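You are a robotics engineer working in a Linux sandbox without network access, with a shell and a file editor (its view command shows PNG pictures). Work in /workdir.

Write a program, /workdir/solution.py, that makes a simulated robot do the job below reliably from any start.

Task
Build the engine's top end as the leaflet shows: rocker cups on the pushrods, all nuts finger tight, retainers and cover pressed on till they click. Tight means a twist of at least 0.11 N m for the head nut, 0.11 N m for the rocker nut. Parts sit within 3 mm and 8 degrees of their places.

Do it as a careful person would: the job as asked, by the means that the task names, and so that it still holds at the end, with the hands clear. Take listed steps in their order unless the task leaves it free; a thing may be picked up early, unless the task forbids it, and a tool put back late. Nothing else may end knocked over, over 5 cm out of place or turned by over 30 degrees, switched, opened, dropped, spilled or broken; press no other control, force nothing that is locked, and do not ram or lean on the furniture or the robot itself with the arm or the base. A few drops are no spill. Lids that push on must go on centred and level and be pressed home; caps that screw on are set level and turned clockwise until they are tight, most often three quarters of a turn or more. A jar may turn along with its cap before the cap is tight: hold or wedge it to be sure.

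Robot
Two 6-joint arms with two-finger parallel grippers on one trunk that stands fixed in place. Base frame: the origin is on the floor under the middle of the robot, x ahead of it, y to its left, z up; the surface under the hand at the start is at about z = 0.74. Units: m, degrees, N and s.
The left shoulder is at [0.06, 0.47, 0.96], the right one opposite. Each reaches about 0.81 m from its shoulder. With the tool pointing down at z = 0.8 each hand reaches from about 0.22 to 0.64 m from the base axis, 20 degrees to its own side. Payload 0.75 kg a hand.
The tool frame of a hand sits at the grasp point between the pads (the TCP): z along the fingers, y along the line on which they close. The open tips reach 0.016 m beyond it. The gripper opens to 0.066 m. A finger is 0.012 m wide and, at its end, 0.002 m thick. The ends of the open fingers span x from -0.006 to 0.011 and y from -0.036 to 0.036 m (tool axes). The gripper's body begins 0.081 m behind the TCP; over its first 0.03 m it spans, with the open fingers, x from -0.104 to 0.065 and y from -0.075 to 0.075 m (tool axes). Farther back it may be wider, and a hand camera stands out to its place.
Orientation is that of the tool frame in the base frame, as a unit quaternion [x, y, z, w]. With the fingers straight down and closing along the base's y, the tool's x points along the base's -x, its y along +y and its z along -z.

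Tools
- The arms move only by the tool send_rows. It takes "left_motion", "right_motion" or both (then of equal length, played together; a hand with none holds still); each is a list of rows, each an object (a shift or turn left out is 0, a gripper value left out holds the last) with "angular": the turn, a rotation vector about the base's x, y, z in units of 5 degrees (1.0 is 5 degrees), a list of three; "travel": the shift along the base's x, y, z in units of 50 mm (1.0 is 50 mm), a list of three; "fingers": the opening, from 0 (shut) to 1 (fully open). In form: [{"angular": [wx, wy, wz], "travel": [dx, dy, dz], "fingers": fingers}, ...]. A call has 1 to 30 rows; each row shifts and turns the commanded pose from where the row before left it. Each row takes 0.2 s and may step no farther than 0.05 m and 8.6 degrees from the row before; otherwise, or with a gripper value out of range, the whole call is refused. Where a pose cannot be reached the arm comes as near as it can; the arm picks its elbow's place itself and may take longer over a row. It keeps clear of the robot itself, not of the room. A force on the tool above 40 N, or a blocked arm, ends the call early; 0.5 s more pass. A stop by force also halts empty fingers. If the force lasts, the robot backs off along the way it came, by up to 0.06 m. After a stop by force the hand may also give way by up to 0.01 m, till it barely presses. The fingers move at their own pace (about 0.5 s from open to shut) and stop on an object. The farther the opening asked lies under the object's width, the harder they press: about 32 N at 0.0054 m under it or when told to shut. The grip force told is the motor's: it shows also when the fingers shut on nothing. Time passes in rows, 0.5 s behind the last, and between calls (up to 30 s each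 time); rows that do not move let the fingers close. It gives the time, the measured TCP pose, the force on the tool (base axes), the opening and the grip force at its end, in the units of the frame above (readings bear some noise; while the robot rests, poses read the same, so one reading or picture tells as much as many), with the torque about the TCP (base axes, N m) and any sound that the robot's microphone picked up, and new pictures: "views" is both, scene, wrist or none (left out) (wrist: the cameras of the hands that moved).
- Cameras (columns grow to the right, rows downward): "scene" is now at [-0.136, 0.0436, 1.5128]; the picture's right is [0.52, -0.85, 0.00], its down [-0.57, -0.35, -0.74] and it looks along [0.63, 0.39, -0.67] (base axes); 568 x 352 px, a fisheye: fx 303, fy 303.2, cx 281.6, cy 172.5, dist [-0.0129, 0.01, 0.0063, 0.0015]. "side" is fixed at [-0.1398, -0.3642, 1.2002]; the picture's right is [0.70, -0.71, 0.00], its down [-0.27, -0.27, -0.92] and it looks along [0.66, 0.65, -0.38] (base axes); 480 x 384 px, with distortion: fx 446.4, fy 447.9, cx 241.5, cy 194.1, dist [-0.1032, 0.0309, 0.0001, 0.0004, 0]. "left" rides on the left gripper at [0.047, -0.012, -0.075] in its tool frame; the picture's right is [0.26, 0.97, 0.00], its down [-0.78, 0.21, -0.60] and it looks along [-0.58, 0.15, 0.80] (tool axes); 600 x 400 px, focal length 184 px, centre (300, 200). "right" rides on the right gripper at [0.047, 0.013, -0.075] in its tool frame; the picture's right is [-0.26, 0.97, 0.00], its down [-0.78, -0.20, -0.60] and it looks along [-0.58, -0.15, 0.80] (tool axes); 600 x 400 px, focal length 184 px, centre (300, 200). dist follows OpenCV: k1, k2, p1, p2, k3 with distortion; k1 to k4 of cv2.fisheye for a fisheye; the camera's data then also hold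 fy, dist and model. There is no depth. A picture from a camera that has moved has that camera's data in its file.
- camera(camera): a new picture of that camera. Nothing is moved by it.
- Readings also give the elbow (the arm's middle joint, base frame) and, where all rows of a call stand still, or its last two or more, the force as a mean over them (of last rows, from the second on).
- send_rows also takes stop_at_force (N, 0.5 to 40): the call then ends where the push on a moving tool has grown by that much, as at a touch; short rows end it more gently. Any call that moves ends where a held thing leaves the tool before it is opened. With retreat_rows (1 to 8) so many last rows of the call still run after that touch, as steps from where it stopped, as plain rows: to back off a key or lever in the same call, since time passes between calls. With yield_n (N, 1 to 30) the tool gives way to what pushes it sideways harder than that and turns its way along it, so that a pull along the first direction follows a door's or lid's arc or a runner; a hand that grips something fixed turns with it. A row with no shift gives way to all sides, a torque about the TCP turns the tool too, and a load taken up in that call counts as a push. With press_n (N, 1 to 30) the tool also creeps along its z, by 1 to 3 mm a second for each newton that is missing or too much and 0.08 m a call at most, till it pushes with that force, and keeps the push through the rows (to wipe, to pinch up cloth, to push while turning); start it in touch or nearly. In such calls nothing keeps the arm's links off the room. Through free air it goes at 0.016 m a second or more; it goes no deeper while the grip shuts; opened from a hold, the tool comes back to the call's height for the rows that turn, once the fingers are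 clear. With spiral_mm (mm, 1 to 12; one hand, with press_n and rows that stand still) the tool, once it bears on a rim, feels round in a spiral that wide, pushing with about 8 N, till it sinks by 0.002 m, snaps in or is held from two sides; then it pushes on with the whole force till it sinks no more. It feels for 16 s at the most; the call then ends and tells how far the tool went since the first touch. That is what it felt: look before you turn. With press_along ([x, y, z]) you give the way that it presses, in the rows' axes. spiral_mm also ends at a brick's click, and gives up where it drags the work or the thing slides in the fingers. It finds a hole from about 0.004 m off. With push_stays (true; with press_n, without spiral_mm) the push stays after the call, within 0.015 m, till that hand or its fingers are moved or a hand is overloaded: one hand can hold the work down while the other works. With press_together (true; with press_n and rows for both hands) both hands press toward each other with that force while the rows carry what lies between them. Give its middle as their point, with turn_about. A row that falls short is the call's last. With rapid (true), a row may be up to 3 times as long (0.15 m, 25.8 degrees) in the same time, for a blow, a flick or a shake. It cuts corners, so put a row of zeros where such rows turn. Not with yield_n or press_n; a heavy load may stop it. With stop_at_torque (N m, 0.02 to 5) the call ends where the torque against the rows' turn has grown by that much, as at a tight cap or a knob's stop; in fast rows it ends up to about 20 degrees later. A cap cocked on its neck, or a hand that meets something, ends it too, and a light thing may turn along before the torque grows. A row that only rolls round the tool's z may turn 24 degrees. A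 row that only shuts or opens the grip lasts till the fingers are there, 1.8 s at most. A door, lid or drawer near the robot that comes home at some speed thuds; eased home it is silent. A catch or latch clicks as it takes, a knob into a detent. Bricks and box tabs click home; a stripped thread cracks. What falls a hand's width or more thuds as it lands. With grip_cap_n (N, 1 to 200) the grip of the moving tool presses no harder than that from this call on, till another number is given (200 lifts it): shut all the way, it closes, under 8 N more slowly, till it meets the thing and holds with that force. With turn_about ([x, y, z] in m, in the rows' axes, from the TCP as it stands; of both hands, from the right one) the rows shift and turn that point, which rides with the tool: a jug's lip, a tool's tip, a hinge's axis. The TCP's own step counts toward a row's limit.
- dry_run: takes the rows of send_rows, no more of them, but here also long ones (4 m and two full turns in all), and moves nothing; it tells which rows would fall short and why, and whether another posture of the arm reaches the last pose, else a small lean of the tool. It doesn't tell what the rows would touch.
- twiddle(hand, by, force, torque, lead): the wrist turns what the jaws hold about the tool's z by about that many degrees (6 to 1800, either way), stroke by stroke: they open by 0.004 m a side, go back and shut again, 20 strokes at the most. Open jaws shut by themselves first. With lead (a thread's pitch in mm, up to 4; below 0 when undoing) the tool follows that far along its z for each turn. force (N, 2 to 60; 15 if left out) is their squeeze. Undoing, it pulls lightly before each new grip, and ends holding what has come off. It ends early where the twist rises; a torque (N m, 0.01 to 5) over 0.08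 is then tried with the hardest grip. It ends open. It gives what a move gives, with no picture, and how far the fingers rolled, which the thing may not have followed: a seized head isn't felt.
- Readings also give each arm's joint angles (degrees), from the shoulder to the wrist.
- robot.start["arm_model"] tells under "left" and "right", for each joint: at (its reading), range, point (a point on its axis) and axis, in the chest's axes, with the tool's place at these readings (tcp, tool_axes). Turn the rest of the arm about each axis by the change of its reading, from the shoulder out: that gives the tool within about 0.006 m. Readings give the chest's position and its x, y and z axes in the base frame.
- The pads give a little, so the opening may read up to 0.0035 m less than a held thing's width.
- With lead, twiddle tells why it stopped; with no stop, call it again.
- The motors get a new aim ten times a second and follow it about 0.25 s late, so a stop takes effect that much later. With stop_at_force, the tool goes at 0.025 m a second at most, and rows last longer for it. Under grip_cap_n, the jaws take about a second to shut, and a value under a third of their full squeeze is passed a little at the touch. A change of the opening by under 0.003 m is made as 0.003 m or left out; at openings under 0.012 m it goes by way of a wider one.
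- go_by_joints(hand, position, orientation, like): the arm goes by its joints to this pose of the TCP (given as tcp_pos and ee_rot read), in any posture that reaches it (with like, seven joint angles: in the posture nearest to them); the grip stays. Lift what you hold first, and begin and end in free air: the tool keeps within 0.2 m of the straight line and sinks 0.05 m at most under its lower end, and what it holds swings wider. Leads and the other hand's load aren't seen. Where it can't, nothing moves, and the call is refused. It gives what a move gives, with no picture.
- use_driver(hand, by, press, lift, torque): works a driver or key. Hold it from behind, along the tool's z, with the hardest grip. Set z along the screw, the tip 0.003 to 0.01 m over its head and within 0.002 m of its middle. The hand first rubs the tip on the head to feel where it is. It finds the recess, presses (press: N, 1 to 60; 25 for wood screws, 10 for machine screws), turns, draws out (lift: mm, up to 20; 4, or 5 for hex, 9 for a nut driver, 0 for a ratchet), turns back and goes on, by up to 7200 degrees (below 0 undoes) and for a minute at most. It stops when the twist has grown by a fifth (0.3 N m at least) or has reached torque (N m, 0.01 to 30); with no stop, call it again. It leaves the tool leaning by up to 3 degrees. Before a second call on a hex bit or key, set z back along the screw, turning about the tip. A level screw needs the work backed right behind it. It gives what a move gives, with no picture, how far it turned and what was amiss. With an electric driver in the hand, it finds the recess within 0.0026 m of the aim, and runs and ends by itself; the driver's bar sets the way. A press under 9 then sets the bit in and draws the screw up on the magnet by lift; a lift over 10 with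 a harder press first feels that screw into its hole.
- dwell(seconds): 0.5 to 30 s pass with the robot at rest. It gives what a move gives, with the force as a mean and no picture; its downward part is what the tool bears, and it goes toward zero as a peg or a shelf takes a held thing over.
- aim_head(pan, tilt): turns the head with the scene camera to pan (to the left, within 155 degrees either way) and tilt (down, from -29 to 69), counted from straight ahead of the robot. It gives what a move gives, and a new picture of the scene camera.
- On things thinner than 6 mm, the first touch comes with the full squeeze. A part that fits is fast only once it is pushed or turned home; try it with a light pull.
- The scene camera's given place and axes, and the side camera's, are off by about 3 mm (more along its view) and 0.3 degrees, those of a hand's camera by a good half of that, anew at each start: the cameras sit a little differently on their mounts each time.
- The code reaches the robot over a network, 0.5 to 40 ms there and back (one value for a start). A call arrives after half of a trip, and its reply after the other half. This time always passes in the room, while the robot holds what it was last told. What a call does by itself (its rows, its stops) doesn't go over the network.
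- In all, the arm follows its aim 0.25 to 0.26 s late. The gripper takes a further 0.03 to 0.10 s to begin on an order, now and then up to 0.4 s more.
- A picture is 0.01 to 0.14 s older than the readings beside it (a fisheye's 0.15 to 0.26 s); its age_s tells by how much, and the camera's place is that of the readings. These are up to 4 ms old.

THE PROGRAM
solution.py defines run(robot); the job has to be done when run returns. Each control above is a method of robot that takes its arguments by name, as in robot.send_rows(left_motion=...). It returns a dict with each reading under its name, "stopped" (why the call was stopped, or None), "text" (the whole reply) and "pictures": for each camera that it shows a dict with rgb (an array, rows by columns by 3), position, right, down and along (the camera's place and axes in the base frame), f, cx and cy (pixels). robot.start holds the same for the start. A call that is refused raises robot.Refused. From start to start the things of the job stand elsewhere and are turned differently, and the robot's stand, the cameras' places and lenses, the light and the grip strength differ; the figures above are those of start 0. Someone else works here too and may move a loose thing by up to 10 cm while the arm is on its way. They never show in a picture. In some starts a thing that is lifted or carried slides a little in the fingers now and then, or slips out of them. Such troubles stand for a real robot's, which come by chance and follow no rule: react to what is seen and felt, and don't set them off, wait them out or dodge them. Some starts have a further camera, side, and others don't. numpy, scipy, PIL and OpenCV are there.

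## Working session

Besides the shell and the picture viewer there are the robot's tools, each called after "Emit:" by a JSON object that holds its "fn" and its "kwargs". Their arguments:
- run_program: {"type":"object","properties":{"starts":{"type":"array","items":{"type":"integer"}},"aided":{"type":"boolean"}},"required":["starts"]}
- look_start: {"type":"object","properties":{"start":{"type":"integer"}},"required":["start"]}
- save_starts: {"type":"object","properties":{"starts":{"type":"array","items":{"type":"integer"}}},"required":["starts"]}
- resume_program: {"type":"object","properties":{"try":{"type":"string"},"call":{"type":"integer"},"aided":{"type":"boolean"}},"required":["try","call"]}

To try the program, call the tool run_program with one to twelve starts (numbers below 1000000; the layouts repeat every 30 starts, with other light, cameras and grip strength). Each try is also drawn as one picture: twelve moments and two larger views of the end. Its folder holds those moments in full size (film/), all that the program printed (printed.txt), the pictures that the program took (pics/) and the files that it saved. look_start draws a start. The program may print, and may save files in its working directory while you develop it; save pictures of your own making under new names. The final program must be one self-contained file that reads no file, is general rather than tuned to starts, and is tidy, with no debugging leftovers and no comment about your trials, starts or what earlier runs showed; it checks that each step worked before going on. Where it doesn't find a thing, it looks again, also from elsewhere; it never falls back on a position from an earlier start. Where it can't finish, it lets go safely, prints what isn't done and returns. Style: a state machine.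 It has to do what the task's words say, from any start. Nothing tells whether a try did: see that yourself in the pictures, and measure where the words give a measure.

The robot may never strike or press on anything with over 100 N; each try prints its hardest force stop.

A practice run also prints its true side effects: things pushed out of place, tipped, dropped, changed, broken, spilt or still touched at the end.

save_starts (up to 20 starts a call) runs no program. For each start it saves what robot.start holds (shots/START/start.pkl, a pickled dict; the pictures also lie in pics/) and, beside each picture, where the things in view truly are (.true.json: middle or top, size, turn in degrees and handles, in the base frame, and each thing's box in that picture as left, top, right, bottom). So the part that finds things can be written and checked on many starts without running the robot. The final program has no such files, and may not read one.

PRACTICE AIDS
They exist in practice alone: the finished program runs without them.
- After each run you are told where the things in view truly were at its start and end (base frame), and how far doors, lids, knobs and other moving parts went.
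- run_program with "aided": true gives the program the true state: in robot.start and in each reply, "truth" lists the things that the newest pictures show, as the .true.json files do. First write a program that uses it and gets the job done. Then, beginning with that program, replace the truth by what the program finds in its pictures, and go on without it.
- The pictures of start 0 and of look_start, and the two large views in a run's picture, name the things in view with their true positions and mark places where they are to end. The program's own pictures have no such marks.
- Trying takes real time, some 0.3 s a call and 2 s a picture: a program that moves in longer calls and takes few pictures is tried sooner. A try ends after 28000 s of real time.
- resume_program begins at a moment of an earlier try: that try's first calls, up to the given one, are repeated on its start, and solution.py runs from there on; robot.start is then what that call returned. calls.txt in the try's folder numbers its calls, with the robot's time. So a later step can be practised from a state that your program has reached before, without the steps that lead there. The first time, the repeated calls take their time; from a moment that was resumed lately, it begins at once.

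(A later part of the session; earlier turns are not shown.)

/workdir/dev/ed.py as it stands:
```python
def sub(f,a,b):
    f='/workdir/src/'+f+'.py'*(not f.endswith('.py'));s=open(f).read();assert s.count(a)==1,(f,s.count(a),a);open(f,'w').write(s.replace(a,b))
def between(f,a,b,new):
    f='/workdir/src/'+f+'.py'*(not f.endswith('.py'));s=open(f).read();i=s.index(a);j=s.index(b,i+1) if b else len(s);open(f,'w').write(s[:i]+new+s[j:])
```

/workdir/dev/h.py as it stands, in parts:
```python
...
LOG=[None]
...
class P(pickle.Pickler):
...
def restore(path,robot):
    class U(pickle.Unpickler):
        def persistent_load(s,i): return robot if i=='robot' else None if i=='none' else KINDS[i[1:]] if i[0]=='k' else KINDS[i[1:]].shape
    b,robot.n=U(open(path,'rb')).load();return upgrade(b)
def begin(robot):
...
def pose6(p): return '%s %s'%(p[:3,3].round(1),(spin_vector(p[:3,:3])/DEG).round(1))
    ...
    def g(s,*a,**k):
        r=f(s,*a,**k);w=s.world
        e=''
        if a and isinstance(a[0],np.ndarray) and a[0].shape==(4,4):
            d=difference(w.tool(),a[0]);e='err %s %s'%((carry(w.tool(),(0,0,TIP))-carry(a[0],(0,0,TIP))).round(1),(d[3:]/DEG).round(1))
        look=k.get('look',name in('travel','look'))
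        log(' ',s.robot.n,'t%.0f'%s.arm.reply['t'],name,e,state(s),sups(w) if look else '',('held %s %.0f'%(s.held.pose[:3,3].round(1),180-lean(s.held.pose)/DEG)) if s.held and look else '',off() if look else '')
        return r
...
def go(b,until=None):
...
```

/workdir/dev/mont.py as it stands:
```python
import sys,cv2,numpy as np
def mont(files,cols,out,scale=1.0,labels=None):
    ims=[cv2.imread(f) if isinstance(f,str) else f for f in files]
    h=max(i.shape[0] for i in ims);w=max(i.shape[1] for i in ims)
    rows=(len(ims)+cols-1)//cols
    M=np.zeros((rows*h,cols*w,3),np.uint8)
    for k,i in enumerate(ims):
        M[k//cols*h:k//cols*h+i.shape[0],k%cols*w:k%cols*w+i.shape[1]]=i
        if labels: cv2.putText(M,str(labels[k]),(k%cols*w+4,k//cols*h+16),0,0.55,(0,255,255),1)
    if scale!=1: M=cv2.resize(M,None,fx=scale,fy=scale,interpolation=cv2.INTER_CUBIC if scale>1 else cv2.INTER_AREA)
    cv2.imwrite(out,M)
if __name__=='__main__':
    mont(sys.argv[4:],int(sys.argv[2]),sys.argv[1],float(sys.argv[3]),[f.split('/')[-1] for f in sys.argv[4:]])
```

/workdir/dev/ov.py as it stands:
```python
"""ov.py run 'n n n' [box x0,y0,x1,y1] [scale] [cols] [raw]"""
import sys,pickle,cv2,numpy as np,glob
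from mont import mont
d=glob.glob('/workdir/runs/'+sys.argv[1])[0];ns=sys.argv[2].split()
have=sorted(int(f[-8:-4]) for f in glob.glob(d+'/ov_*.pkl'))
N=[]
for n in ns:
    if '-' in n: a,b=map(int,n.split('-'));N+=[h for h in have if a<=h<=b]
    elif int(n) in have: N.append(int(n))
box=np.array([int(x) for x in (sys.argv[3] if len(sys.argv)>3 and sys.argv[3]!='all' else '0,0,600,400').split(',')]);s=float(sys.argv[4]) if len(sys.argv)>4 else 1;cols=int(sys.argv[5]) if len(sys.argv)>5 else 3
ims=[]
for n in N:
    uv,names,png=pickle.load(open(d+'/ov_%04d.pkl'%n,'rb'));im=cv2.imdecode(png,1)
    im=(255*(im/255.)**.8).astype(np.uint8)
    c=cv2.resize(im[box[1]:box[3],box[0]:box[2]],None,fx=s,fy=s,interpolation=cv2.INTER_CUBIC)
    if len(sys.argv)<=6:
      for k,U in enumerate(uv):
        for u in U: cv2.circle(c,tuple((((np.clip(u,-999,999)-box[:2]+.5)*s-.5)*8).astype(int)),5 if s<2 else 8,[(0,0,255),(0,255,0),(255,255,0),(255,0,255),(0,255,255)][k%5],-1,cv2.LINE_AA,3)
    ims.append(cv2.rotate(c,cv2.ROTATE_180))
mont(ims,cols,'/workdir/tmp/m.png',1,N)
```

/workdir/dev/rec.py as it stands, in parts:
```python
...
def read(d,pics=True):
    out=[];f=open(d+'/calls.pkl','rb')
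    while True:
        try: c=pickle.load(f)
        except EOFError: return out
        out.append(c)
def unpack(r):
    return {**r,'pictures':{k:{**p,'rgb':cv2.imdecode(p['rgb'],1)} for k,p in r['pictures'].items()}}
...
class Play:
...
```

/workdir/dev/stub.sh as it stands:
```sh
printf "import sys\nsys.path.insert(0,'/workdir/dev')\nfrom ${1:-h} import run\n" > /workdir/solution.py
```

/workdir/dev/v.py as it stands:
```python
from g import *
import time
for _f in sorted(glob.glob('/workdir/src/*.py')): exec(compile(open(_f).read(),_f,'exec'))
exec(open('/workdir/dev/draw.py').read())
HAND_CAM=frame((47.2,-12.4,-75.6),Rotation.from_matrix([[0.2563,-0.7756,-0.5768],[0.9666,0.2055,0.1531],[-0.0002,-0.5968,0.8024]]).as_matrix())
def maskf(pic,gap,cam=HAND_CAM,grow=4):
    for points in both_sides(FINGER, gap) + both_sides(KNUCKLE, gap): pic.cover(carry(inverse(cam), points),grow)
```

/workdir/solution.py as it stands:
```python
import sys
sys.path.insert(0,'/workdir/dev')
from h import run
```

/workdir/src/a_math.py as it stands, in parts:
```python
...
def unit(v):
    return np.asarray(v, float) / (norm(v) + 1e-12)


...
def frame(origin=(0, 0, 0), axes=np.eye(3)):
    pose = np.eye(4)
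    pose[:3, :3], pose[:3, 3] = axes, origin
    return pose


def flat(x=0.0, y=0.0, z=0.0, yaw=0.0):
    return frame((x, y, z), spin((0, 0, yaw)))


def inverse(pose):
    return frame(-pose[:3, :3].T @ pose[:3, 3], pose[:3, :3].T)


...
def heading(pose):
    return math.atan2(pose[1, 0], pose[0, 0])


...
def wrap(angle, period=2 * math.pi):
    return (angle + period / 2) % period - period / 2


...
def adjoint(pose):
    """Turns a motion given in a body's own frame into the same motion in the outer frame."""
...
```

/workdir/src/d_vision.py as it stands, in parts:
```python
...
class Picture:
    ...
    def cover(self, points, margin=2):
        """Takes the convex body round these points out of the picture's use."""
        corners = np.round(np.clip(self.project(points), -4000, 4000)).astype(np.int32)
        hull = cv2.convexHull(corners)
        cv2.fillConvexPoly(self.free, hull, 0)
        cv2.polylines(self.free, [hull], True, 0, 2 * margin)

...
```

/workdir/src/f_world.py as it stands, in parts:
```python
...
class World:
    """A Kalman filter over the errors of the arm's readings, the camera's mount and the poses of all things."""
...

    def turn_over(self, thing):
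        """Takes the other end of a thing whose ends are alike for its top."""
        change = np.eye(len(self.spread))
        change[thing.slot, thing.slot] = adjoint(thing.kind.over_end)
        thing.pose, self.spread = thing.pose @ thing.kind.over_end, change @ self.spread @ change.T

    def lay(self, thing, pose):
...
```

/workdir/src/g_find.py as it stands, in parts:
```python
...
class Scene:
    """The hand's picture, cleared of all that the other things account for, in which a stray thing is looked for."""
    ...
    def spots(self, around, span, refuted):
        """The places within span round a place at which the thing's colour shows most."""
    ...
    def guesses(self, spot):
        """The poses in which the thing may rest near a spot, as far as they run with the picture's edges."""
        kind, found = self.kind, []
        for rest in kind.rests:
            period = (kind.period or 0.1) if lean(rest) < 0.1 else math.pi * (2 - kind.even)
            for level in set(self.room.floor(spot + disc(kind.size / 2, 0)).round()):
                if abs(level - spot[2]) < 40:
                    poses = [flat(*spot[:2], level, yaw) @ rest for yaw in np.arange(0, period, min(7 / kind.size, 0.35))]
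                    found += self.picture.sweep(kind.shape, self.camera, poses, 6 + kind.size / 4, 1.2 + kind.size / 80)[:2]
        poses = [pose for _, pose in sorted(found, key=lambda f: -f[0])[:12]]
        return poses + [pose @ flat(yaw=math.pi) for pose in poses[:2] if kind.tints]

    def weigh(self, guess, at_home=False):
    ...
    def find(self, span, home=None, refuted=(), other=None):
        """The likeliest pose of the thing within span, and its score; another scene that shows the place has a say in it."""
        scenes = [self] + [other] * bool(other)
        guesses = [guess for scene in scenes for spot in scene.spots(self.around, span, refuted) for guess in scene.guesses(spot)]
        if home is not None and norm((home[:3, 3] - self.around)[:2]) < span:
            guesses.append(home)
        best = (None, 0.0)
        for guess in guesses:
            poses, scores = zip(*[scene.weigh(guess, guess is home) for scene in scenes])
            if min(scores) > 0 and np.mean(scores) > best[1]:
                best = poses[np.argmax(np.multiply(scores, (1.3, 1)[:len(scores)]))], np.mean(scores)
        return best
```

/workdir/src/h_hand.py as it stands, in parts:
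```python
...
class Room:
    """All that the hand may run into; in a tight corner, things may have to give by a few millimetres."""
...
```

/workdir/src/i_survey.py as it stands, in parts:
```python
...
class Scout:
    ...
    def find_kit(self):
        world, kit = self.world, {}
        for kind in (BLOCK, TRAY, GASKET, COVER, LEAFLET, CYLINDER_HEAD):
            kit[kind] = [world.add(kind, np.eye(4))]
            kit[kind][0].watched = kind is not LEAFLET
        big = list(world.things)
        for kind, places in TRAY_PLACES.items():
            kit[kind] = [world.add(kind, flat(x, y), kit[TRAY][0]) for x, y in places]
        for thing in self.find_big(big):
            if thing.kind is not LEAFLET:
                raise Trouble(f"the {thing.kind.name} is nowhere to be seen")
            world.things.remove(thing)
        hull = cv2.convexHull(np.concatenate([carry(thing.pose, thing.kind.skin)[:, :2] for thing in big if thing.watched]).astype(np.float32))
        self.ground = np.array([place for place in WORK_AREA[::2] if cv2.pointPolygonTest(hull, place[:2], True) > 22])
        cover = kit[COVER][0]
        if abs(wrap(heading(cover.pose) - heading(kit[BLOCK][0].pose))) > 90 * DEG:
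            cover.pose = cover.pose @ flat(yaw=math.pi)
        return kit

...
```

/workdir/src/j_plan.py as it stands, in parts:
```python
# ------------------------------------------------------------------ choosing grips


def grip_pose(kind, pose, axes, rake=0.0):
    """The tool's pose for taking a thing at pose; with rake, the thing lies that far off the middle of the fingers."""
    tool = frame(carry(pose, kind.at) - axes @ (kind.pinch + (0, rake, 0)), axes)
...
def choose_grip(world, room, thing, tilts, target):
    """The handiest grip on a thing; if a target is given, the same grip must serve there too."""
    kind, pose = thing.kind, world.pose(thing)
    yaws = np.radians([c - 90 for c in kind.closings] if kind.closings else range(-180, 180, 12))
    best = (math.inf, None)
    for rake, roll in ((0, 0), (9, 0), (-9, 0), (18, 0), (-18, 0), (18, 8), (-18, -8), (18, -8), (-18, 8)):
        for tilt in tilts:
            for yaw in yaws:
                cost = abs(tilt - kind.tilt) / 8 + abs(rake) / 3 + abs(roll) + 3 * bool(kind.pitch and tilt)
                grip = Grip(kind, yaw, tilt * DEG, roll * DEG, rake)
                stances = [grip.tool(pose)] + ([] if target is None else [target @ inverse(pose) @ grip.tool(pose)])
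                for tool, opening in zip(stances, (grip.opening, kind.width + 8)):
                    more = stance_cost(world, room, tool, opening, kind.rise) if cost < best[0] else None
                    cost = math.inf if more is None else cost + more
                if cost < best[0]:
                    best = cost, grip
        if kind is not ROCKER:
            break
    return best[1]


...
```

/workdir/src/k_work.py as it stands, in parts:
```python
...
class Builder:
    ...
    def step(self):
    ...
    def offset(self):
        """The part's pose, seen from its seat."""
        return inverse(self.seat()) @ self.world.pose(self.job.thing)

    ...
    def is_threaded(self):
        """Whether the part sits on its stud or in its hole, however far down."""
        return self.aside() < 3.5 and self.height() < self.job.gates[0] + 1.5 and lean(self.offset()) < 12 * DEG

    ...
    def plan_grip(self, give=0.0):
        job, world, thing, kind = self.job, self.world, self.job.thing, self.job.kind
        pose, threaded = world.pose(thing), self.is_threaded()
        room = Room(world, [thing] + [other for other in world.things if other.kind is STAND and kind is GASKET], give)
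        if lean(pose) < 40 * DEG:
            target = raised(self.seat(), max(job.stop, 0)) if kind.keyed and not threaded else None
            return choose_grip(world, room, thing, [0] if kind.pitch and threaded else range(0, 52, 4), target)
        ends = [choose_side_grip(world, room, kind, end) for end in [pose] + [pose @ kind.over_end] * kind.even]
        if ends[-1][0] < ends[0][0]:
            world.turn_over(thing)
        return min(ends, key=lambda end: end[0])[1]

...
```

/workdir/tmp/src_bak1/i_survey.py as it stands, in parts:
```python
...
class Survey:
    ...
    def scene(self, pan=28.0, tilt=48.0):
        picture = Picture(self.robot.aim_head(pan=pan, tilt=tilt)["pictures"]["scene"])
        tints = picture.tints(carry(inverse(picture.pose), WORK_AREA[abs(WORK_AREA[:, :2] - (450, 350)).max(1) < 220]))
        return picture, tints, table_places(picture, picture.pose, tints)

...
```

```bash
cd /workdir/dev; cat > t23.py <<'EOF'
"""offline replay: how the search weighs its guesses"""
from h import *
import h
h.LOG[0]=open('/dev/null','w');World.study=h._study
d,n,k=sys.argv[1],int(sys.argv[2]),int(sys.argv[3])
r=Play('/workdir/runs/'+d,n+k);b=restore(sorted(glob.glob('/workdir/runs/%s/ck_%04d*'%(d,n)))[0],r)
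last=[c for c in r.c[:n+1] if not isinstance(c[2],str) and 'left' in c[2]['pictures']][-1];b.hand.picture=Picture(unpack(last[2])['pictures']['left'])
W=Scene.weigh
def weigh(s,g,at_home=False):
    p,sc=W(s,g,at_home)
    if sc>0.3 or at_home or abs(heading(g)/DEG+65)<8: print(r.n,id(s)%1000,pose6(g),'->',pose6(p),'%.2f'%sc,at_home)
    return p,sc
Scene.weigh=weigh
try:
    while b.state: b.step()
except End: pass
EOF
python3 t23.py 051_start84 62 2 | cut -c1-150 | head -40; python3 ov.py 051_start84 "63 64" all 1 2
```

```text
approach: there is no way to grip the head as it seems to lie
63 528 [513.5 576.6 740. ] [  0.    0.  113.3] -> [512.6 576.3 739.5] [ -0.2   0.3 113.8] 0.59 False
63 528 [510.7 576.4 740. ] [  0.    0.  116.3] -> [512.6 576.3 739.5] [ -0.2   0.3 113.8] 0.59 False
63 528 [513.5 576.6 740. ] [  0.    0.  -66.7] -> [512.6 576.2 739.5] [ -0.3  -0.1 -66.2] 0.70 False
63 528 [510.7 576.4 740. ] [  0.    0.  -63.7] -> [512.6 576.2 739.5] [ -0.3  -0.2 -66.2] 0.69 False
63 528 [513.7 575.  740. ] [  0.    0.  -66.5] -> [512.6 576.3 739.5] [ -0.3  -0.1 -66.2] 0.70 False
63 528 [512.2 577.6 740. ] [  0.    0.  113.3] -> [512.6 576.3 739.5] [ -0.2   0.3 113.8] 0.59 False
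63 528 [513.7 575.  740. ] [  0.    0.  113.5] -> [512.6 576.3 739.5] [ -0.2   0.3 113.8] 0.59 False
63 528 [512.2 577.6 740. ] [  0.    0.  -66.7] -> [512.6 576.2 739.5] [ -0.3  -0.2 -66.2] 0.69 False
63 528 [495.1 569.1 740. ] [  0.    0.  -66.5] -> [498.1 569.7 740.1] [  0.8  -1.8 -66.2] 0.24 False
63 528 [487.7 565.9 740. ] [  0.    0.  -66.7] -> [487.3 565.  739.8] [ -0.3  -0.5 -66.2] 0.19 False
63 528 [512.9 576.2 739.6] [ -0.1  -0.1 113.8] -> [512.6 576.3 739.4] [ -0.2   0.3 113.8] 0.73 True
64 536 [511.8 576.9 740. ] [  0.    0.  113.3] -> [512.4 575.4 738.9] [ -0.4   0.2 114.1] 0.56 False
64 528 [511.8 576.9 740. ] [  0.    0.  113.3] -> [512.6 576.3 739.5] [ -0.2   0.3 113.8] 0.59 False
64 536 [510.4 577.2 740. ] [  0.    0.  -66.5] -> [512.4 575.5 738.8] [ -0.2  -0.4 -65.9] 0.66 False
64 528 [510.4 577.2 740. ] [  0.    0.  -66.5] -> [512.6 576.2 739.5] [ -0.3  -0.2 -66.2] 0.69 False
64 536 [511.8 576.9 740. ] [  0.    0.  -66.7] -> [512.4 575.4 738.8] [ -0.2  -0.4 -65.9] 0.67 False
64 528 [511.8 576.9 740. ] [  0.    0.  -66.7] -> [512.6 576.2 739.5] [ -0.3  -0.1 -66.2] 0.69 False
64 536 [510.4 577.2 740. ] [  0.    0.  113.5] -> [512.4 575.4 738.9] [ -0.4   0.2 114.1] 0.56 False
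64 528 [510.4 577.2 740. ] [  0.    0.  113.5] -> [512.6 576.2 739.5] [ -0.3   0.3 113.8] 0.59 False
64 536 [526.2 546.2 740. ] [  0.    0.  -63.6] -> [524.4 547.7 739.4] [ -1.5  -0.  -66. ] 0.22 False
64 528 [526.2 546.2 740. ] [  0.    0.  -63.6] -> [526.4 545.2 739.5] [ -0.6  -0.6 -66.3] 0.19 False
64 536 [469.3 557.5 740. ] [  0.    0.  -66.7] -> [466.6 554.2 739.6] [ -4.9   1.9 -66.1] 0.00 False
64 528 [469.3 557.5 740. ] [  0.    0.  -66.7] -> [468.2 556.8 739.4] [  1.7  -0.5 -66.2] 0.15 False
64 536 [513.5 576.6 740. ] [  0.    0.  113.3] -> [512.4 575.4 738.8] [ -0.4   0.2 114.1] 0.56 False
64 528 [513.5 576.6 740. ] [  0.    0.  113.3] -> [512.6 576.3 739.5] [ -0.2   0.3 113.8] 0.59 False
64 536 [510.7 576.4 740. ] [  0.    0.  116.3] -> [512.4 575.4 738.9] [ -0.4   0.1 114.1] 0.56 False
64 528 [510.7 576.4 740. ] [  0.    0.  116.3] -> [512.6 576.3 739.5] [ -0.2   0.3 113.8] 0.59 False
64 536 [513.5 576.6 740. ] [  0.    0.  -66.7] -> [512.4 575.4 738.8] [ -0.2  -0.4 -65.9] 0.66 False
64 528 [513.5 576.6 740. ] [  0.    0.  -66.7] -> [512.6 576.2 739.5] [ -0.3  -0.1 -66.2] 0.70 False
64 536 [510.7 576.4 740. ] [  0.    0.  -63.7] -> [512.4 575.4 738.8] [ -0.2  -0.4 -65.9] 0.66 False
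64 528 [510.7 576.4 740. ] [  0.    0.  -63.7] -> [512.6 576.2 739.5] [ -0.3  -0.2 -66.2] 0.69 False
64 536 [513.7 575.  740. ] [  0.    0.  -66.5] -> [512.4 575.4 738.8] [ -0.2  -0.4 -65.9] 0.67 False
64 528 [513.7 575.  740. ] [  0.    0.  -66.5] -> [512.6 576.3 739.5] [ -0.3  -0.1 -66.2] 0.70 False
64 536 [512.2 577.6 740. ] [  0.    0.  113.3] -> [512.4 575.4 738.9] [ -0.4   0.2 114.1] 0.56 False
64 528 [512.2 577.6 740. ] [  0.    0.  113.3] -> [512.6 576.3 739.5] [ -0.2   0.3 113.8] 0.59 False
64 536 [513.7 575.  740. ] [  0.    0.  113.5] -> [512.4 575.4 738.8] [ -0.4   0.2 114.1] 0.56 False
64 528 [513.7 575.  740. ] [  0.    0.  113.5] -> [512.6 576.3 739.5] [ -0.2   0.3 113.8] 0.59 False
64 536 [512.2 577.6 740. ] [  0.    0.  -66.7] -> [512.4 575.4 738.8] [ -0.2  -0.4 -65.9] 0.66 False
64 528 [512.2 577.6 740. ] [  0.    0.  -66.7] -> [512.6 576.2 739.5] [ -0.3  -0.2 -66.2] 0.69 False
```

View /workdir/tmp/m.png

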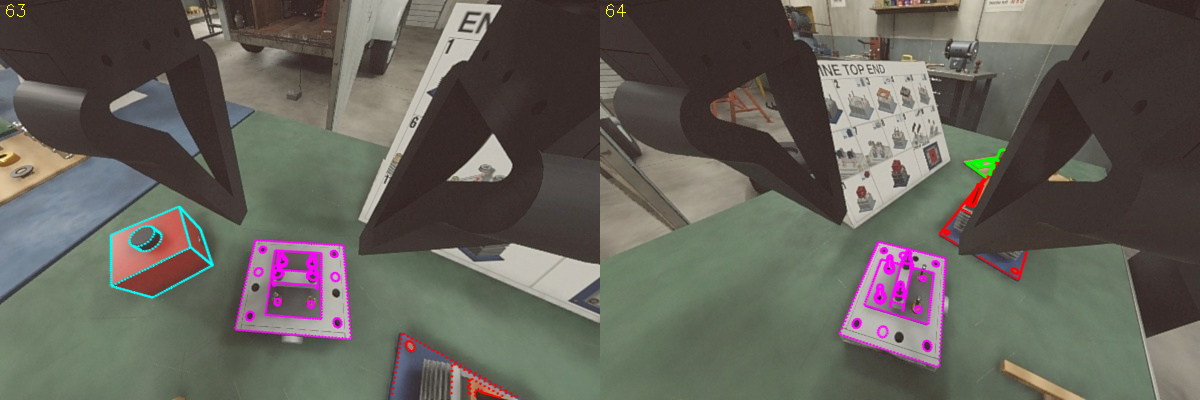

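```bash
cd /workdir; cat > /tmp/e.py <<'EOF'
from ed import *
sub('g_find','''        poses = [pose for _, pose in sorted(found, key=lambda f: -f[0])[:12]]
        return poses + [pose @ flat(yaw=math.pi) for pose in poses[:2] if kind.tints]
''','''        return [pose for _, pose in sorted(found, key=lambda f: -f[0])[:12]]
''')
sub('g_find','''        guesses = [guess for scene in scenes for spot in scene.spots(self.around, span, refuted) for guess in scene.guesses(spot)]
        if home is not None and norm((home[:3, 3] - self.around)[:2]) < span:
            guesses.append(home)
        best = (None, 0.0)
        for guess in guesses:
            poses, scores = zip(*[scene.weigh(guess, guess is home) for scene in scenes])
            if min(scores) > 0 and np.mean(scores) > best[1]:
                best = poses[np.argmax(np.multiply(scores, (1.3, 1)[:len(scores)]))], np.mean(scores)
        return best
''','''        guesses = [guess for scene in scenes for spot in scene.spots(self.around, span, refuted) for guess in scene.guesses(spot)]
        if home is not None and norm((home[:3, 3] - self.around)[:2]) < span:
            guesses.append(home)

        def judge(guess, at_home):
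            poses, scores = zip(*[scene.weigh(guess, at_home) for scene in scenes])
            return poses[np.argmax(np.multiply(scores, (1.3, 1)[:len(scores)]))], np.mean(scores) * (min(scores) > 0), at_home

        best = max([(None, 0.0, False)] + [judge(guess, guess is home) for guess in guesses], key=lambda found: found[1])
        if best[1] and self.kind.tints:    # a big thing looks much the same either way round
            best = max(best, judge(best[0] @ flat(yaw=math.pi), best[2]), key=lambda found: found[1])
        return best[:2]
''')
sub('f_world','''    def turn_over(self, thing):
        """Takes the other end of a thing whose ends are alike for its top."""
        change = np.eye(len(self.spread))
        change[thing.slot, thing.slot] = adjoint(thing.kind.over_end)
        thing.pose, self.spread = thing.pose @ thing.kind.over_end, change @ self.spread @ change.T
''','''    def take_as_turned(self, thing, turn):
        """Counts a thing as turned in a way that leaves it looking the same."""
        change = np.eye(len(self.spread))
        change[thing.slot, thing.slot] = adjoint(inverse(turn))
        thing.pose, self.spread = thing.pose @ turn, change @ self.spread @ change.T
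''')
sub('k_work','world.turn_over(thing)','world.take_as_turned(thing, kind.over_end)')
sub('k_work','''        job, world, thing, kind = self.job, self.world, self.job.thing, self.job.kind
        pose, threaded = world.pose(thing), self.is_threaded()
''','''        job, world, thing, kind = self.job, self.world, self.job.thing, self.job.kind
        if kind is COVER and abs(heading(self.offset())) > 90 * DEG:
            world.take_as_turned(thing, flat(yaw=math.pi))
        pose, threaded = world.pose(thing), self.is_threaded()
''')
sub('i_survey','''        cover = kit[COVER][0]
        if abs(wrap(heading(cover.pose) - heading(kit[BLOCK][0].pose))) > 90 * DEG:
            cover.pose = cover.pose @ flat(yaw=math.pi)
''','')
EOF
cd dev; PYTHONPATH=. python3 /tmp/e.py; grep -n 'turn_over' ../src/* *.py | head
cat > t24.py <<'EOF'
"""is there a grip on the head / gasket / cover over the range of layouts?"""
from h import *
import h
h.LOG[0]=open('/dev/null','w');World.study=h._study
d,n=sys.argv[1],int(sys.argv[2])
r=Play('/workdir/runs/'+d,n);b=restore(sorted(glob.glob('/workdir/runs/%s/ck_%04d*'%(d,n)))[0],r)
t=b.job.thing;p0=b.world.pose(t);print(t.kind.name,pose6(p0))
for x,y in ((p0[0,3],p0[1,3]),(600,570),(560,600),(500,500)):
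    out=[]
    for yaw in range(-180,180,15):
        b.world.lay(t,flat(x,y,p0[2,3],yaw*DEG));g=b.plan_grip();out.append('%d:%s'%(yaw,'-' if g is None else '%d/%d'%(g.yaw/DEG,g.tilt/DEG)))
    print(round(x),round(y),' '.join(out))
EOF
python3 t24.py 051_start84 62; python3 t23.py 051_start84 62 2 | cut -c1-150 | tail -3
```

```text
gasket [451.5 341.5 822.9] [ -0.3  -0.  -90.2]
451 342 -180:- -165:- -150:- -135:- -120:- -105:- -90:- -75:- -60:- -45:- -30:- -15:- 0:- 15:- 30:- 45:- 60:- 75:- 90:- 105:- 120:- 135:- 150:- 165:-
600 570 -180:180/0 -165:180/0 -150:180/0 -135:180/0 -120:180/0 -105:180/0 -90:0/0 -75:0/0 -60:0/0 -45:0/0 -30:0/0 -15:0/0 0:0/0 15:0/0 30:0/0 45:0/0 60:0/0 75:0/0 90:0/0 105:0/0 120:180/0 135:180/0 150:180/0 165:180/0
560 600 -180:180/0 -165:180/0 -150:180/0 -135:180/0 -120:180/0 -105:180/0 -90:0/0 -75:0/0 -60:0/0 -45:0/0 -30:0/0 -15:0/0 0:0/0 15:0/0 30:0/0 45:0/0 60:0/0 75:0/0 90:180/32 105:0/4 120:0/0 135:180/0 150:180/0 165:180/0
500 500 -180:180/0 -165:180/0 -150:180/0 -135:180/0 -120:180/0 -105:180/0 -90:0/0 -75:0/0 -60:0/0 -45:0/0 -30:0/0 -15:0/20 0:0/0 15:0/0 30:0/0 45:0/0 60:0/0 75:0/0 90:0/0 105:0/0 120:180/0 135:180/0 150:180/0 165:180/0
64 448 [512.9 576.2 739.6] [ -0.1  -0.1 113.8] -> [512.6 576.3 739.4] [ -0.2   0.3 113.8] 0.73 True
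64 840 [512.4 575.4 738.7] [ -0.2  -0.4 -65.9] -> [512.5 575.3 738.5] [ -0.2  -0.5 -65.8] 0.83 True
64 448 [512.4 575.4 738.7] [ -0.2  -0.4 -65.9] -> [512.6 576.3 739.3] [ -0.2  -0.1 -66.2] 0.87 True
```

```bash
cd /workdir/dev; python3 t24.py 051_start84 64; python3 t24.py 051_start97 58 | head -2; grep -n -B3 -A12 'no way to grip the rocker' ../runs/051_start82/log.txt | cut -c1-220; grep -n -B10 -A8 'swung round' ../runs/051_start92/log.txt | cut -c1-220
```

```text
head [512.4 575.4 738.7] [ -0.5   0.2 114.1]
512 575 -180:90/28 -165:90/28 -150:90/24 -135:90/20 -120:90/20 -105:90/20 -90:90/24 -75:90/24 -60:90/24 -45:90/24 -30:90/24 -15:90/24 0:90/28 15:90/28 30:90/28 45:90/28 60:90/32 75:90/32 90:- 105:- 120:- 135:90/32 150:90/32 165:90/28
600 570 -180:90/28 -165:90/28 -150:90/28 -135:90/24 -120:90/24 -105:90/24 -90:90/28 -75:90/32 -60:90/28 -45:90/24 -30:90/24 -15:90/28 0:90/28 15:90/28 30:90/24 45:90/16 60:90/12 75:90/8 90:- 105:- 120:- 135:90/12 150:90/12 165:90/20
560 600 -180:90/28 -165:90/28 -150:90/28 -135:90/24 -120:90/24 -105:90/24 -90:90/28 -75:90/28 -60:90/28 -45:90/24 -30:90/24 -15:90/24 0:90/28 15:90/28 30:90/28 45:90/28 60:90/24 75:90/20 90:- 105:- 120:- 135:90/20 150:90/24 165:90/28
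500 500 -180:90/28 -165:90/24 -150:90/20 -135:90/20 -120:90/20 -105:90/20 -90:90/24 -75:90/20 -60:90/0 -45:90/0 -30:90/4 -15:90/8 0:90/8 15:90/8 30:90/4 45:90/0 60:90/28 75:- 90:- 105:- 120:90/12 135:90/32 150:90/28 165:90/28
head [520.  576.4 738.2] [ -0.6  -0.  117. ]
520 576 -180:90/28 -165:90/28 -150:90/24 -135:90/24 -120:90/20 -105:90/24 -90:90/24 -75:90/28 -60:90/24 -45:90/24 -30:90/24 -15:90/24 0:90/28 15:90/28 30:90/28 45:90/32 60:90/32 75:90/32 90:- 105:- 120:- 135:90/32 150:90/32 165:90/28
643-  442 t1107 travel err [-0.3 -0.3 -0.7] [-0.1  0.  -0.1] F[-5  1 -1] gap 24.4/0N block:0.53 tray:0.81 head:0.59 rocker:0.55  OFF [-0.9  1.   0.3] [-0.7  1.6 -7. ]
644-== 442 next rocker left 4 tries 0 cpu 113
645-== 442 approach rocker left 4 tries 0 cpu 113
646:!! approach: there is no way to grip the rocker as it seems to lie
647-    Grip yaw 90 tilt 8 rake -9 [ 16.  23.  81.  -2.  92. 166.] [489.9 -13.3 751.3] [ -0.   -0.3 -62.5]
648-== 442 search rocker left 4 tries 0 cpu 113
649-  444 t1118 travel err [ 1.7  0.8 -0.9] [-0.  -0.1 -0.1] F[-3  2  0] gap 65.9/0N tray:0.66 rocker:0.74  
650-    found 0.97 [489.9 -13.2 751.3] [  0.2  -1.3 -62.2] lean 1 3s
651-  445 t1123 travel err [ 0.6  0.6 -1.1] [0.2 0.2 0.2] F[-4  6  0] gap 65.9/0N block:0.69 tray:0.62 rocker:0.67  
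652-    found 0.92 [489.9 -13.  751.3] [  0.2   0.5 -62.5] lean 1 4s
653-== 445 approach rocker left 4 tries 1 cpu 120
654-  446 t1131 travel err [ 0.1 -1.   3.3] [-0.3 -0.1 -0. ] F[ 4 -5  0] gap 62.0/0N tray:0.69 rocker:0.67  
655-    Grip yaw 90 tilt 24 rake -18 [ 55.  60.  41. -22.  69.  87.] [489.8 -13.3 751.4] [  0.    0.3 -62.5]
656-== 446 grasp rocker left 4 tries 1 cpu 121
657-  447 t1133 line err [ 0.2 -0.3  2. ] [-0.8  0.2  0.2] F[ 1 -1  0] gap 62.0/0N tray:0.71 rocker:0.56  
658-  448 t1135 line err [-0.8 -0.3 -1. ] [ 0.1  0.4 -0.2] F[-4  7  1] gap 62.0/0N tray:0.70 rocker:0.49  
470-  325 t800 fingers  F[-2  3  2] gap 19.2/33N   
471-== 325 lift retainer left 9 tries 0 cpu 81
472-  326 t803 line err [-0.4  0.8 -1.8] [0.2 0.  0.3] F[ 0  0 -3] gap 19.2/32N block:0.56 tray:0.60 head:0.46 retaine:0.67 held [ 5.1 -0.  19. ] 19 
473-== 326 carry retainer left 9 tries 0 cpu 82
474-  328 t811 travel err [-0.2  0.6  0.2] [ 0.3 -0.   0.1] F[1 0 2] gap 19.2/33N block:0.67 tray:0.68 cover:0.75 head:0.57 retaine:0.72 held [ 5.1 -0.  18.7] 20 OFF [-0.6 -0.4 32.1] [ -0.6  -0.  -89.9]
475-== 328 insert retainer left 9 tries 0 cpu 82
476-  329 t814 line err [0.2 0.2 0.3] [ 0.2 -0.  -0.1] F[0 0 2] gap 19.2/33N block:0.66 tray:0.70 cover:0.75 head:0.56 retaine:0.71 held [ 5.1  0.  18.6] 20 OFF [-0.2  0.2 13.1] [ -0.3   0.  -90.1]
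477-  330 t815 line err [0.5 0.4 0.8] [ 0.3  0.1 -0. ] F[-1  1  5] gap 19.2/33N block:0.67 tray:0.69 cover:0.75 head:0.55 retaine:0.81 held [ 5.1  0.  18.5] 20 OFF [-0.4  0.4 10. ] [ -0.4  -0.  -90. ]
478-    SLIP [-3.  -0.2  0.1] [-0.3 15.5  0.3] [ 1.8 -0.1 -2. ]
479-  331 t817 line err [ 0.9 -0.2  1.6] [ 0.1 -0.4 -0.3] F[ 2 -1  2] gap 18.9/33N block:0.66 tray:0.69 cover:0.76 head:0.54 retaine:0.64 held [ 6.9 -0.1 16.5] 35 OFF [-0.2 -1.3  8.8] [-14.3  -8.4 -89.8]
480:!! insert: the retainer has swung round in the fingers
481-== 331 recover retainer left 9 tries 1 cpu 84
482-  333 t820 line err [-0.9  0.4 -1.3] [ 0.  -0.   0.1] F[ 0  0 -3] gap 18.6/33N block:0.68 tray:0.70 cover:0.76 head:0.57 retaine:0.69 held [ 6.7 -0.1 16.7] 35 OFF [-0.7 -2.1 20.3] [-14.3  -8.3 -89.7]
483-== 333 carry retainer left 9 tries 1 cpu 84
484-  334 t825 travel err [-0.2 -0.6  0.1] [-0.2  0.  -0.3] F[0 0 1] gap 18.6/33N block:0.63 cover:0.81 head:0.49 retaine:0.72 held [ 6.8 -0.1 16.8] 36 OFF [ 0.6 -0.2 31.8] [ -0.1  -0.4 -70.3]
485-== 334 insert retainer left 9 tries 1 cpu 85
486-  335 t827 line err [-0.5  0.   0.5] [-0.1  0.2 -0.2] F[1 1 2] gap 18.6/33N block:0.58 cover:0.80 head:0.47 retaine:0.73 held [ 6.7 -0.1 16.9] 36 OFF [-0.  -0.4 13.2] [ -0.1  -0.3 -70.2]
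487-  336 t829 line err [-0.9 -0.1 -1.5] [0.3 0.4 0.1] F[0 0 0] gap 18.6/33N block:0.60 cover:0.79 head:0.47 retaine:0.70 held [ 6.7 -0.1 16.8] 36 OFF [ 0.  -1.   7.7] [ -0.6   0.  -69.9]
488-  337 t831 line err [-0.2 -0.4  0.4] [-0.   0.3  0.1] F[-3  0  3] gap 18.6/32N block:0.57 cover:0.80 head:0.44 retaine:0.61 held [ 6.7 -0.1 16.8] 36 OFF [ 0.4 -0.3  4.1] [ -0.3  -0.2 -69.9]
```

```bash
cd /workdir/dev; grep -l 'no way to grip' ../runs/0[345]*/log.txt | while read f; do echo $f $(grep -h 'no way to grip' $f | sort | uniq -c | cut -c1-60); done; grep -n 'ROCKER = ' -A3 ../src/c_parts.py; cat > t25.py <<'EOF'
from h import *
import h
h.LOG[0]=open('/dev/null','w');World.study=h._study
d,n=sys.argv[1],int(sys.argv[2])
r=Play('/workdir/runs/'+d,n);b=restore(sorted(glob.glob('/workdir/runs/%s/ck_%04d*'%(d,n)))[0],r)
t=b.job.thing;w=b.world;p0=w.pose(t);print(t.kind.name,pose6(p0),w.chain.shoulder)
f=lambda g:'-' if g is None else '%d/%d/%d/%d'%(g.yaw/DEG,g.tilt/DEG,g.rake,g.roll/DEG)
room=Room(w,[t])
for dd in (-10,-5,0,5,10,20,30,45):
    p=frame(p0[:3,3]+dd*unit((p0[:3,3]-w.chain.shoulder)*(1,1,0)),p0[:3,:3]);w.lay(t,p)
    print(dd,f(b.plan_grip()),f(b.plan_grip(4)),'alone',f(choose_grip(w,room,t,range(0,52,4),None)))
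EOF
python3 t25.py 051_start82 445; for f in ../runs/0[45]*_start*/log.txt; do grep -h -A2 'approach rocker left 4 tries 0' $f | grep Grip | head -1 | sed "s|^|$(basename $(dirname $f))|"; done | grep -v 'rake 0 ' | awk '{print $1,$4,$6,$8}' | sort -t' ' -k3 -n | tail -12
```

```text
../runs/044_start1/log.txt 14 !! approach: there is no way to grip the pushrod
../runs/044_start2/log.txt 24 !! approach: there is no way to grip the dowel
../runs/044_start3/log.txt 14 !! approach: there is no way to grip the dowel 1 !! approach: there is no way to grip the pushrod
../runs/044_start4/log.txt 14 !! approach: there is no way to grip the dowel 26 !! approach: there is no way to grip the pushrod
../runs/045_start1/log.txt 14 !! approach: there is no way to grip the dowel as it 14 !! approach: there is no way to grip the pushrod as
../runs/045_start3/log.txt 8 !! approach: there is no way to grip the pushrod as
../runs/049_start4/log.txt 3 !! approach: there is no way to grip the pushrod as
../runs/050_start84/log.txt 16 !! approach: there is no way to grip the head as it
../runs/051_start82/log.txt 1 !! approach: there is no way to grip the rocker as i
../runs/051_start84/log.txt 16 !! approach: there is no way to grip the head as it
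../runs/051_start97/log.txt 16 !! approach: there is no way to grip the head as it
176:ROCKER = Kind("rocker", rocker_shape(), 15, 360, width=14.9, closings=(0, 180), low=2.5, pinch=(3.0, 12.0), spare=11.0,
177-              ups=(UP, (1, 0, 0), (-1, 0, 0), (0, 0.06, -1)), topple=36)
178-ROCKER_NUT = Kind("rocker nut", nut_shape(7.95, 3.55, 14), 14, 60, width=13.8, closings=range(30, 360, 60), low=3, pinch=(0.0, 10.0),
179-                  pitch=1.0, ups=(UP, SIDE), even=True)
rocker [489.9 -13.  751.3] [  0.2   0.5 -62.5] [ 60.  470.1 960. ]
-10 90/4/-18/-8 90/4/-18/-8 alone 90/4/-18/-8
-5 90/12/-18/-8 90/12/-18/-8 alone 90/12/-18/-8
0 90/24/-18/-8 90/24/-18/-8 alone 90/24/-18/-8
5 - - alone -
10 - - alone -
20 - - alone -
30 - - alone -
45 - - alone -
051_start82 90 8 -9
050_start86 90 12 -9
```

```bash
cd /workdir; cat > /tmp/e.py <<'EOF'
from ed import *
sub('j_plan','''choosing grips

''','''choosing grips

SLANTS = ((0, 0), (9, 0), (18, 0), (18, 8), (9, 16), (0, 24))    # rakes and rolls with which a far rocker is reached

''')
sub('j_plan','''    for rake, roll in ((0, 0), (9, 0), (-9, 0), (18, 0), (-18, 0), (18, 8), (-18, -8), (18, -8), (-18, 8)):
''','''    for rake, roll in [(way * rake, way * roll) for rake, roll in SLANTS for way in (1, -1)][1:] if kind is ROCKER else SLANTS[:1]:
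''')
sub('j_plan','''        if kind is not ROCKER:
            break
''','')
EOF
cd dev; PYTHONPATH=. python3 /tmp/e.py; python3 t25.py 051_start82 445
cat > x23.py <<'EOF'
"""resume at a rocker's approach with a forced slant"""
from h import *
import v
def run(robot):
    b=begin(robot);j=b.job;a=eval(open('/workdir/tmp/arg').read());v.SLANTS=(a,a)
    go(b,lambda b:j not in b.jobs or b.state in('finish','report'));print('slant',a,'done',j not in b.jobs,'calls',b.robot.n-b.robot.base,'tries',j.tries)
EOF
echo '(9,16)' > ../tmp/arg; sh stub.sh x23
```

```text
rocker [489.9 -13.  751.3] [  0.2   0.5 -62.5] [ 60.  470.1 960. ]
-10 90/4/-18/-8 90/4/-18/-8 alone 90/4/-18/-8
-5 90/12/-18/-8 90/12/-18/-8 alone 90/12/-18/-8
0 90/24/-18/-8 90/24/-18/-8 alone 90/24/-18/-8
5 90/4/-9/-16 90/4/-9/-16 alone 90/4/-9/-16
10 90/12/-9/-16 90/8/-9/-16 alone 90/8/-9/-16
20 90/4/0/-24 90/4/0/-24 alone 90/4/0/-24
30 90/16/0/-24 90/16/0/-24 alone 90/16/0/-24
45 - - alone -
```

Emit:
{"fn": "resume_program", "kwargs": {"try": "051_start82", "call": 445, "aided": true}}

```text
start 82: the program ran to its end; ended at 1383 s after 72 calls; force stops 0; side effects: none; picture: runs/052_start82/film.png
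truly, at the start (base frame, m): locating dowel middle [0.493, 0.161, 0.76], turned -63.0 degrees; copper head gasket middle [0.326, 0.478, 0.755], turned -117.0 degrees; cylinder head middle [0.517, 0.503, 0.784], turned -94.0 degrees; valve spring middle [0.44, 0.134, 0.761], turned -63.0 degrees; engine pushrod middle [0.548, 0.055, 0.805], turned -63.0 degrees; rocker arm middle [0.465, 0.023, 0.757], turned -63.0 degrees; valve spring middle [0.463, 0.09, 0.761], turned -63.0 degrees; engine pushrod middle [0.573, 0.006, 0.805], turned -63.0 degrees; rocker arm middle [0.485, -0.017, 0.757], turned -63.0 degrees; head nut middle [0.333, 0.079, 0.761], turned -63.0 degrees; head nut middle [0.359, 0.028, 0.761], turned -63.0 degrees; head nut middle [0.386, -0.024, 0.761], turned -63.0 degrees; head nut middle [0.412, -0.076, 0.761], turned -63.0 degrees; spring retainer middle [0.386, 0.107, 0.754], turned -63.0 degrees; rocker nut middle [0.53, -0.041, 0.757], turned -63.0 degrees; spring retainer middle [0.409, 0.062, 0.754], turned -63.0 degrees
truly, at the end (base frame, m): locating dowel middle [0.445, 0.286, 0.824], turned -31.0 degrees; copper head gasket middle [0.455, 0.34, 0.823], turned -90.0 degrees; cylinder head middle [0.452, 0.339, 0.868], turned -90.0 degrees; valve spring middle [0.432, 0.36, 0.871], turned -41.0 degrees; engine pushrod middle [0.481, 0.36, 0.841], turned -33.0 degrees; rocker arm middle [0.458, 0.361, 0.9], turned -97.0 degrees; valve spring middle [0.432, 0.317, 0.871], turned -41.0 degrees; engine pushrod middle [0.482, 0.318, 0.841], turned -161.0 degrees; rocker arm middle [0.458, 0.319, 0.9], turned -98.0 degrees; head nut middle [0.412, 0.394, 0.865], turned -32.0 degrees; head nut middle [0.498, 0.286, 0.865], turned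 -31.0 degrees; head nut middle [0.412, 0.286, 0.865], turned -52.0 degrees; head nut middle [0.498, 0.394, 0.865], turned -17.0 degrees; spring retainer middle [0.432, 0.36, 0.886], turned -30.0 degrees; rocker nut middle [0.53, -0.041, 0.757], turned -63.0 degrees; spring retainer middle [0.432, 0.318, 0.886], turned -40.0 degrees
resumed /workdir/runs/051_start82/ck_0445_1123.40.pkl
check: the rocker is not home
slant (9, 16) done False calls 72 tries 16
```

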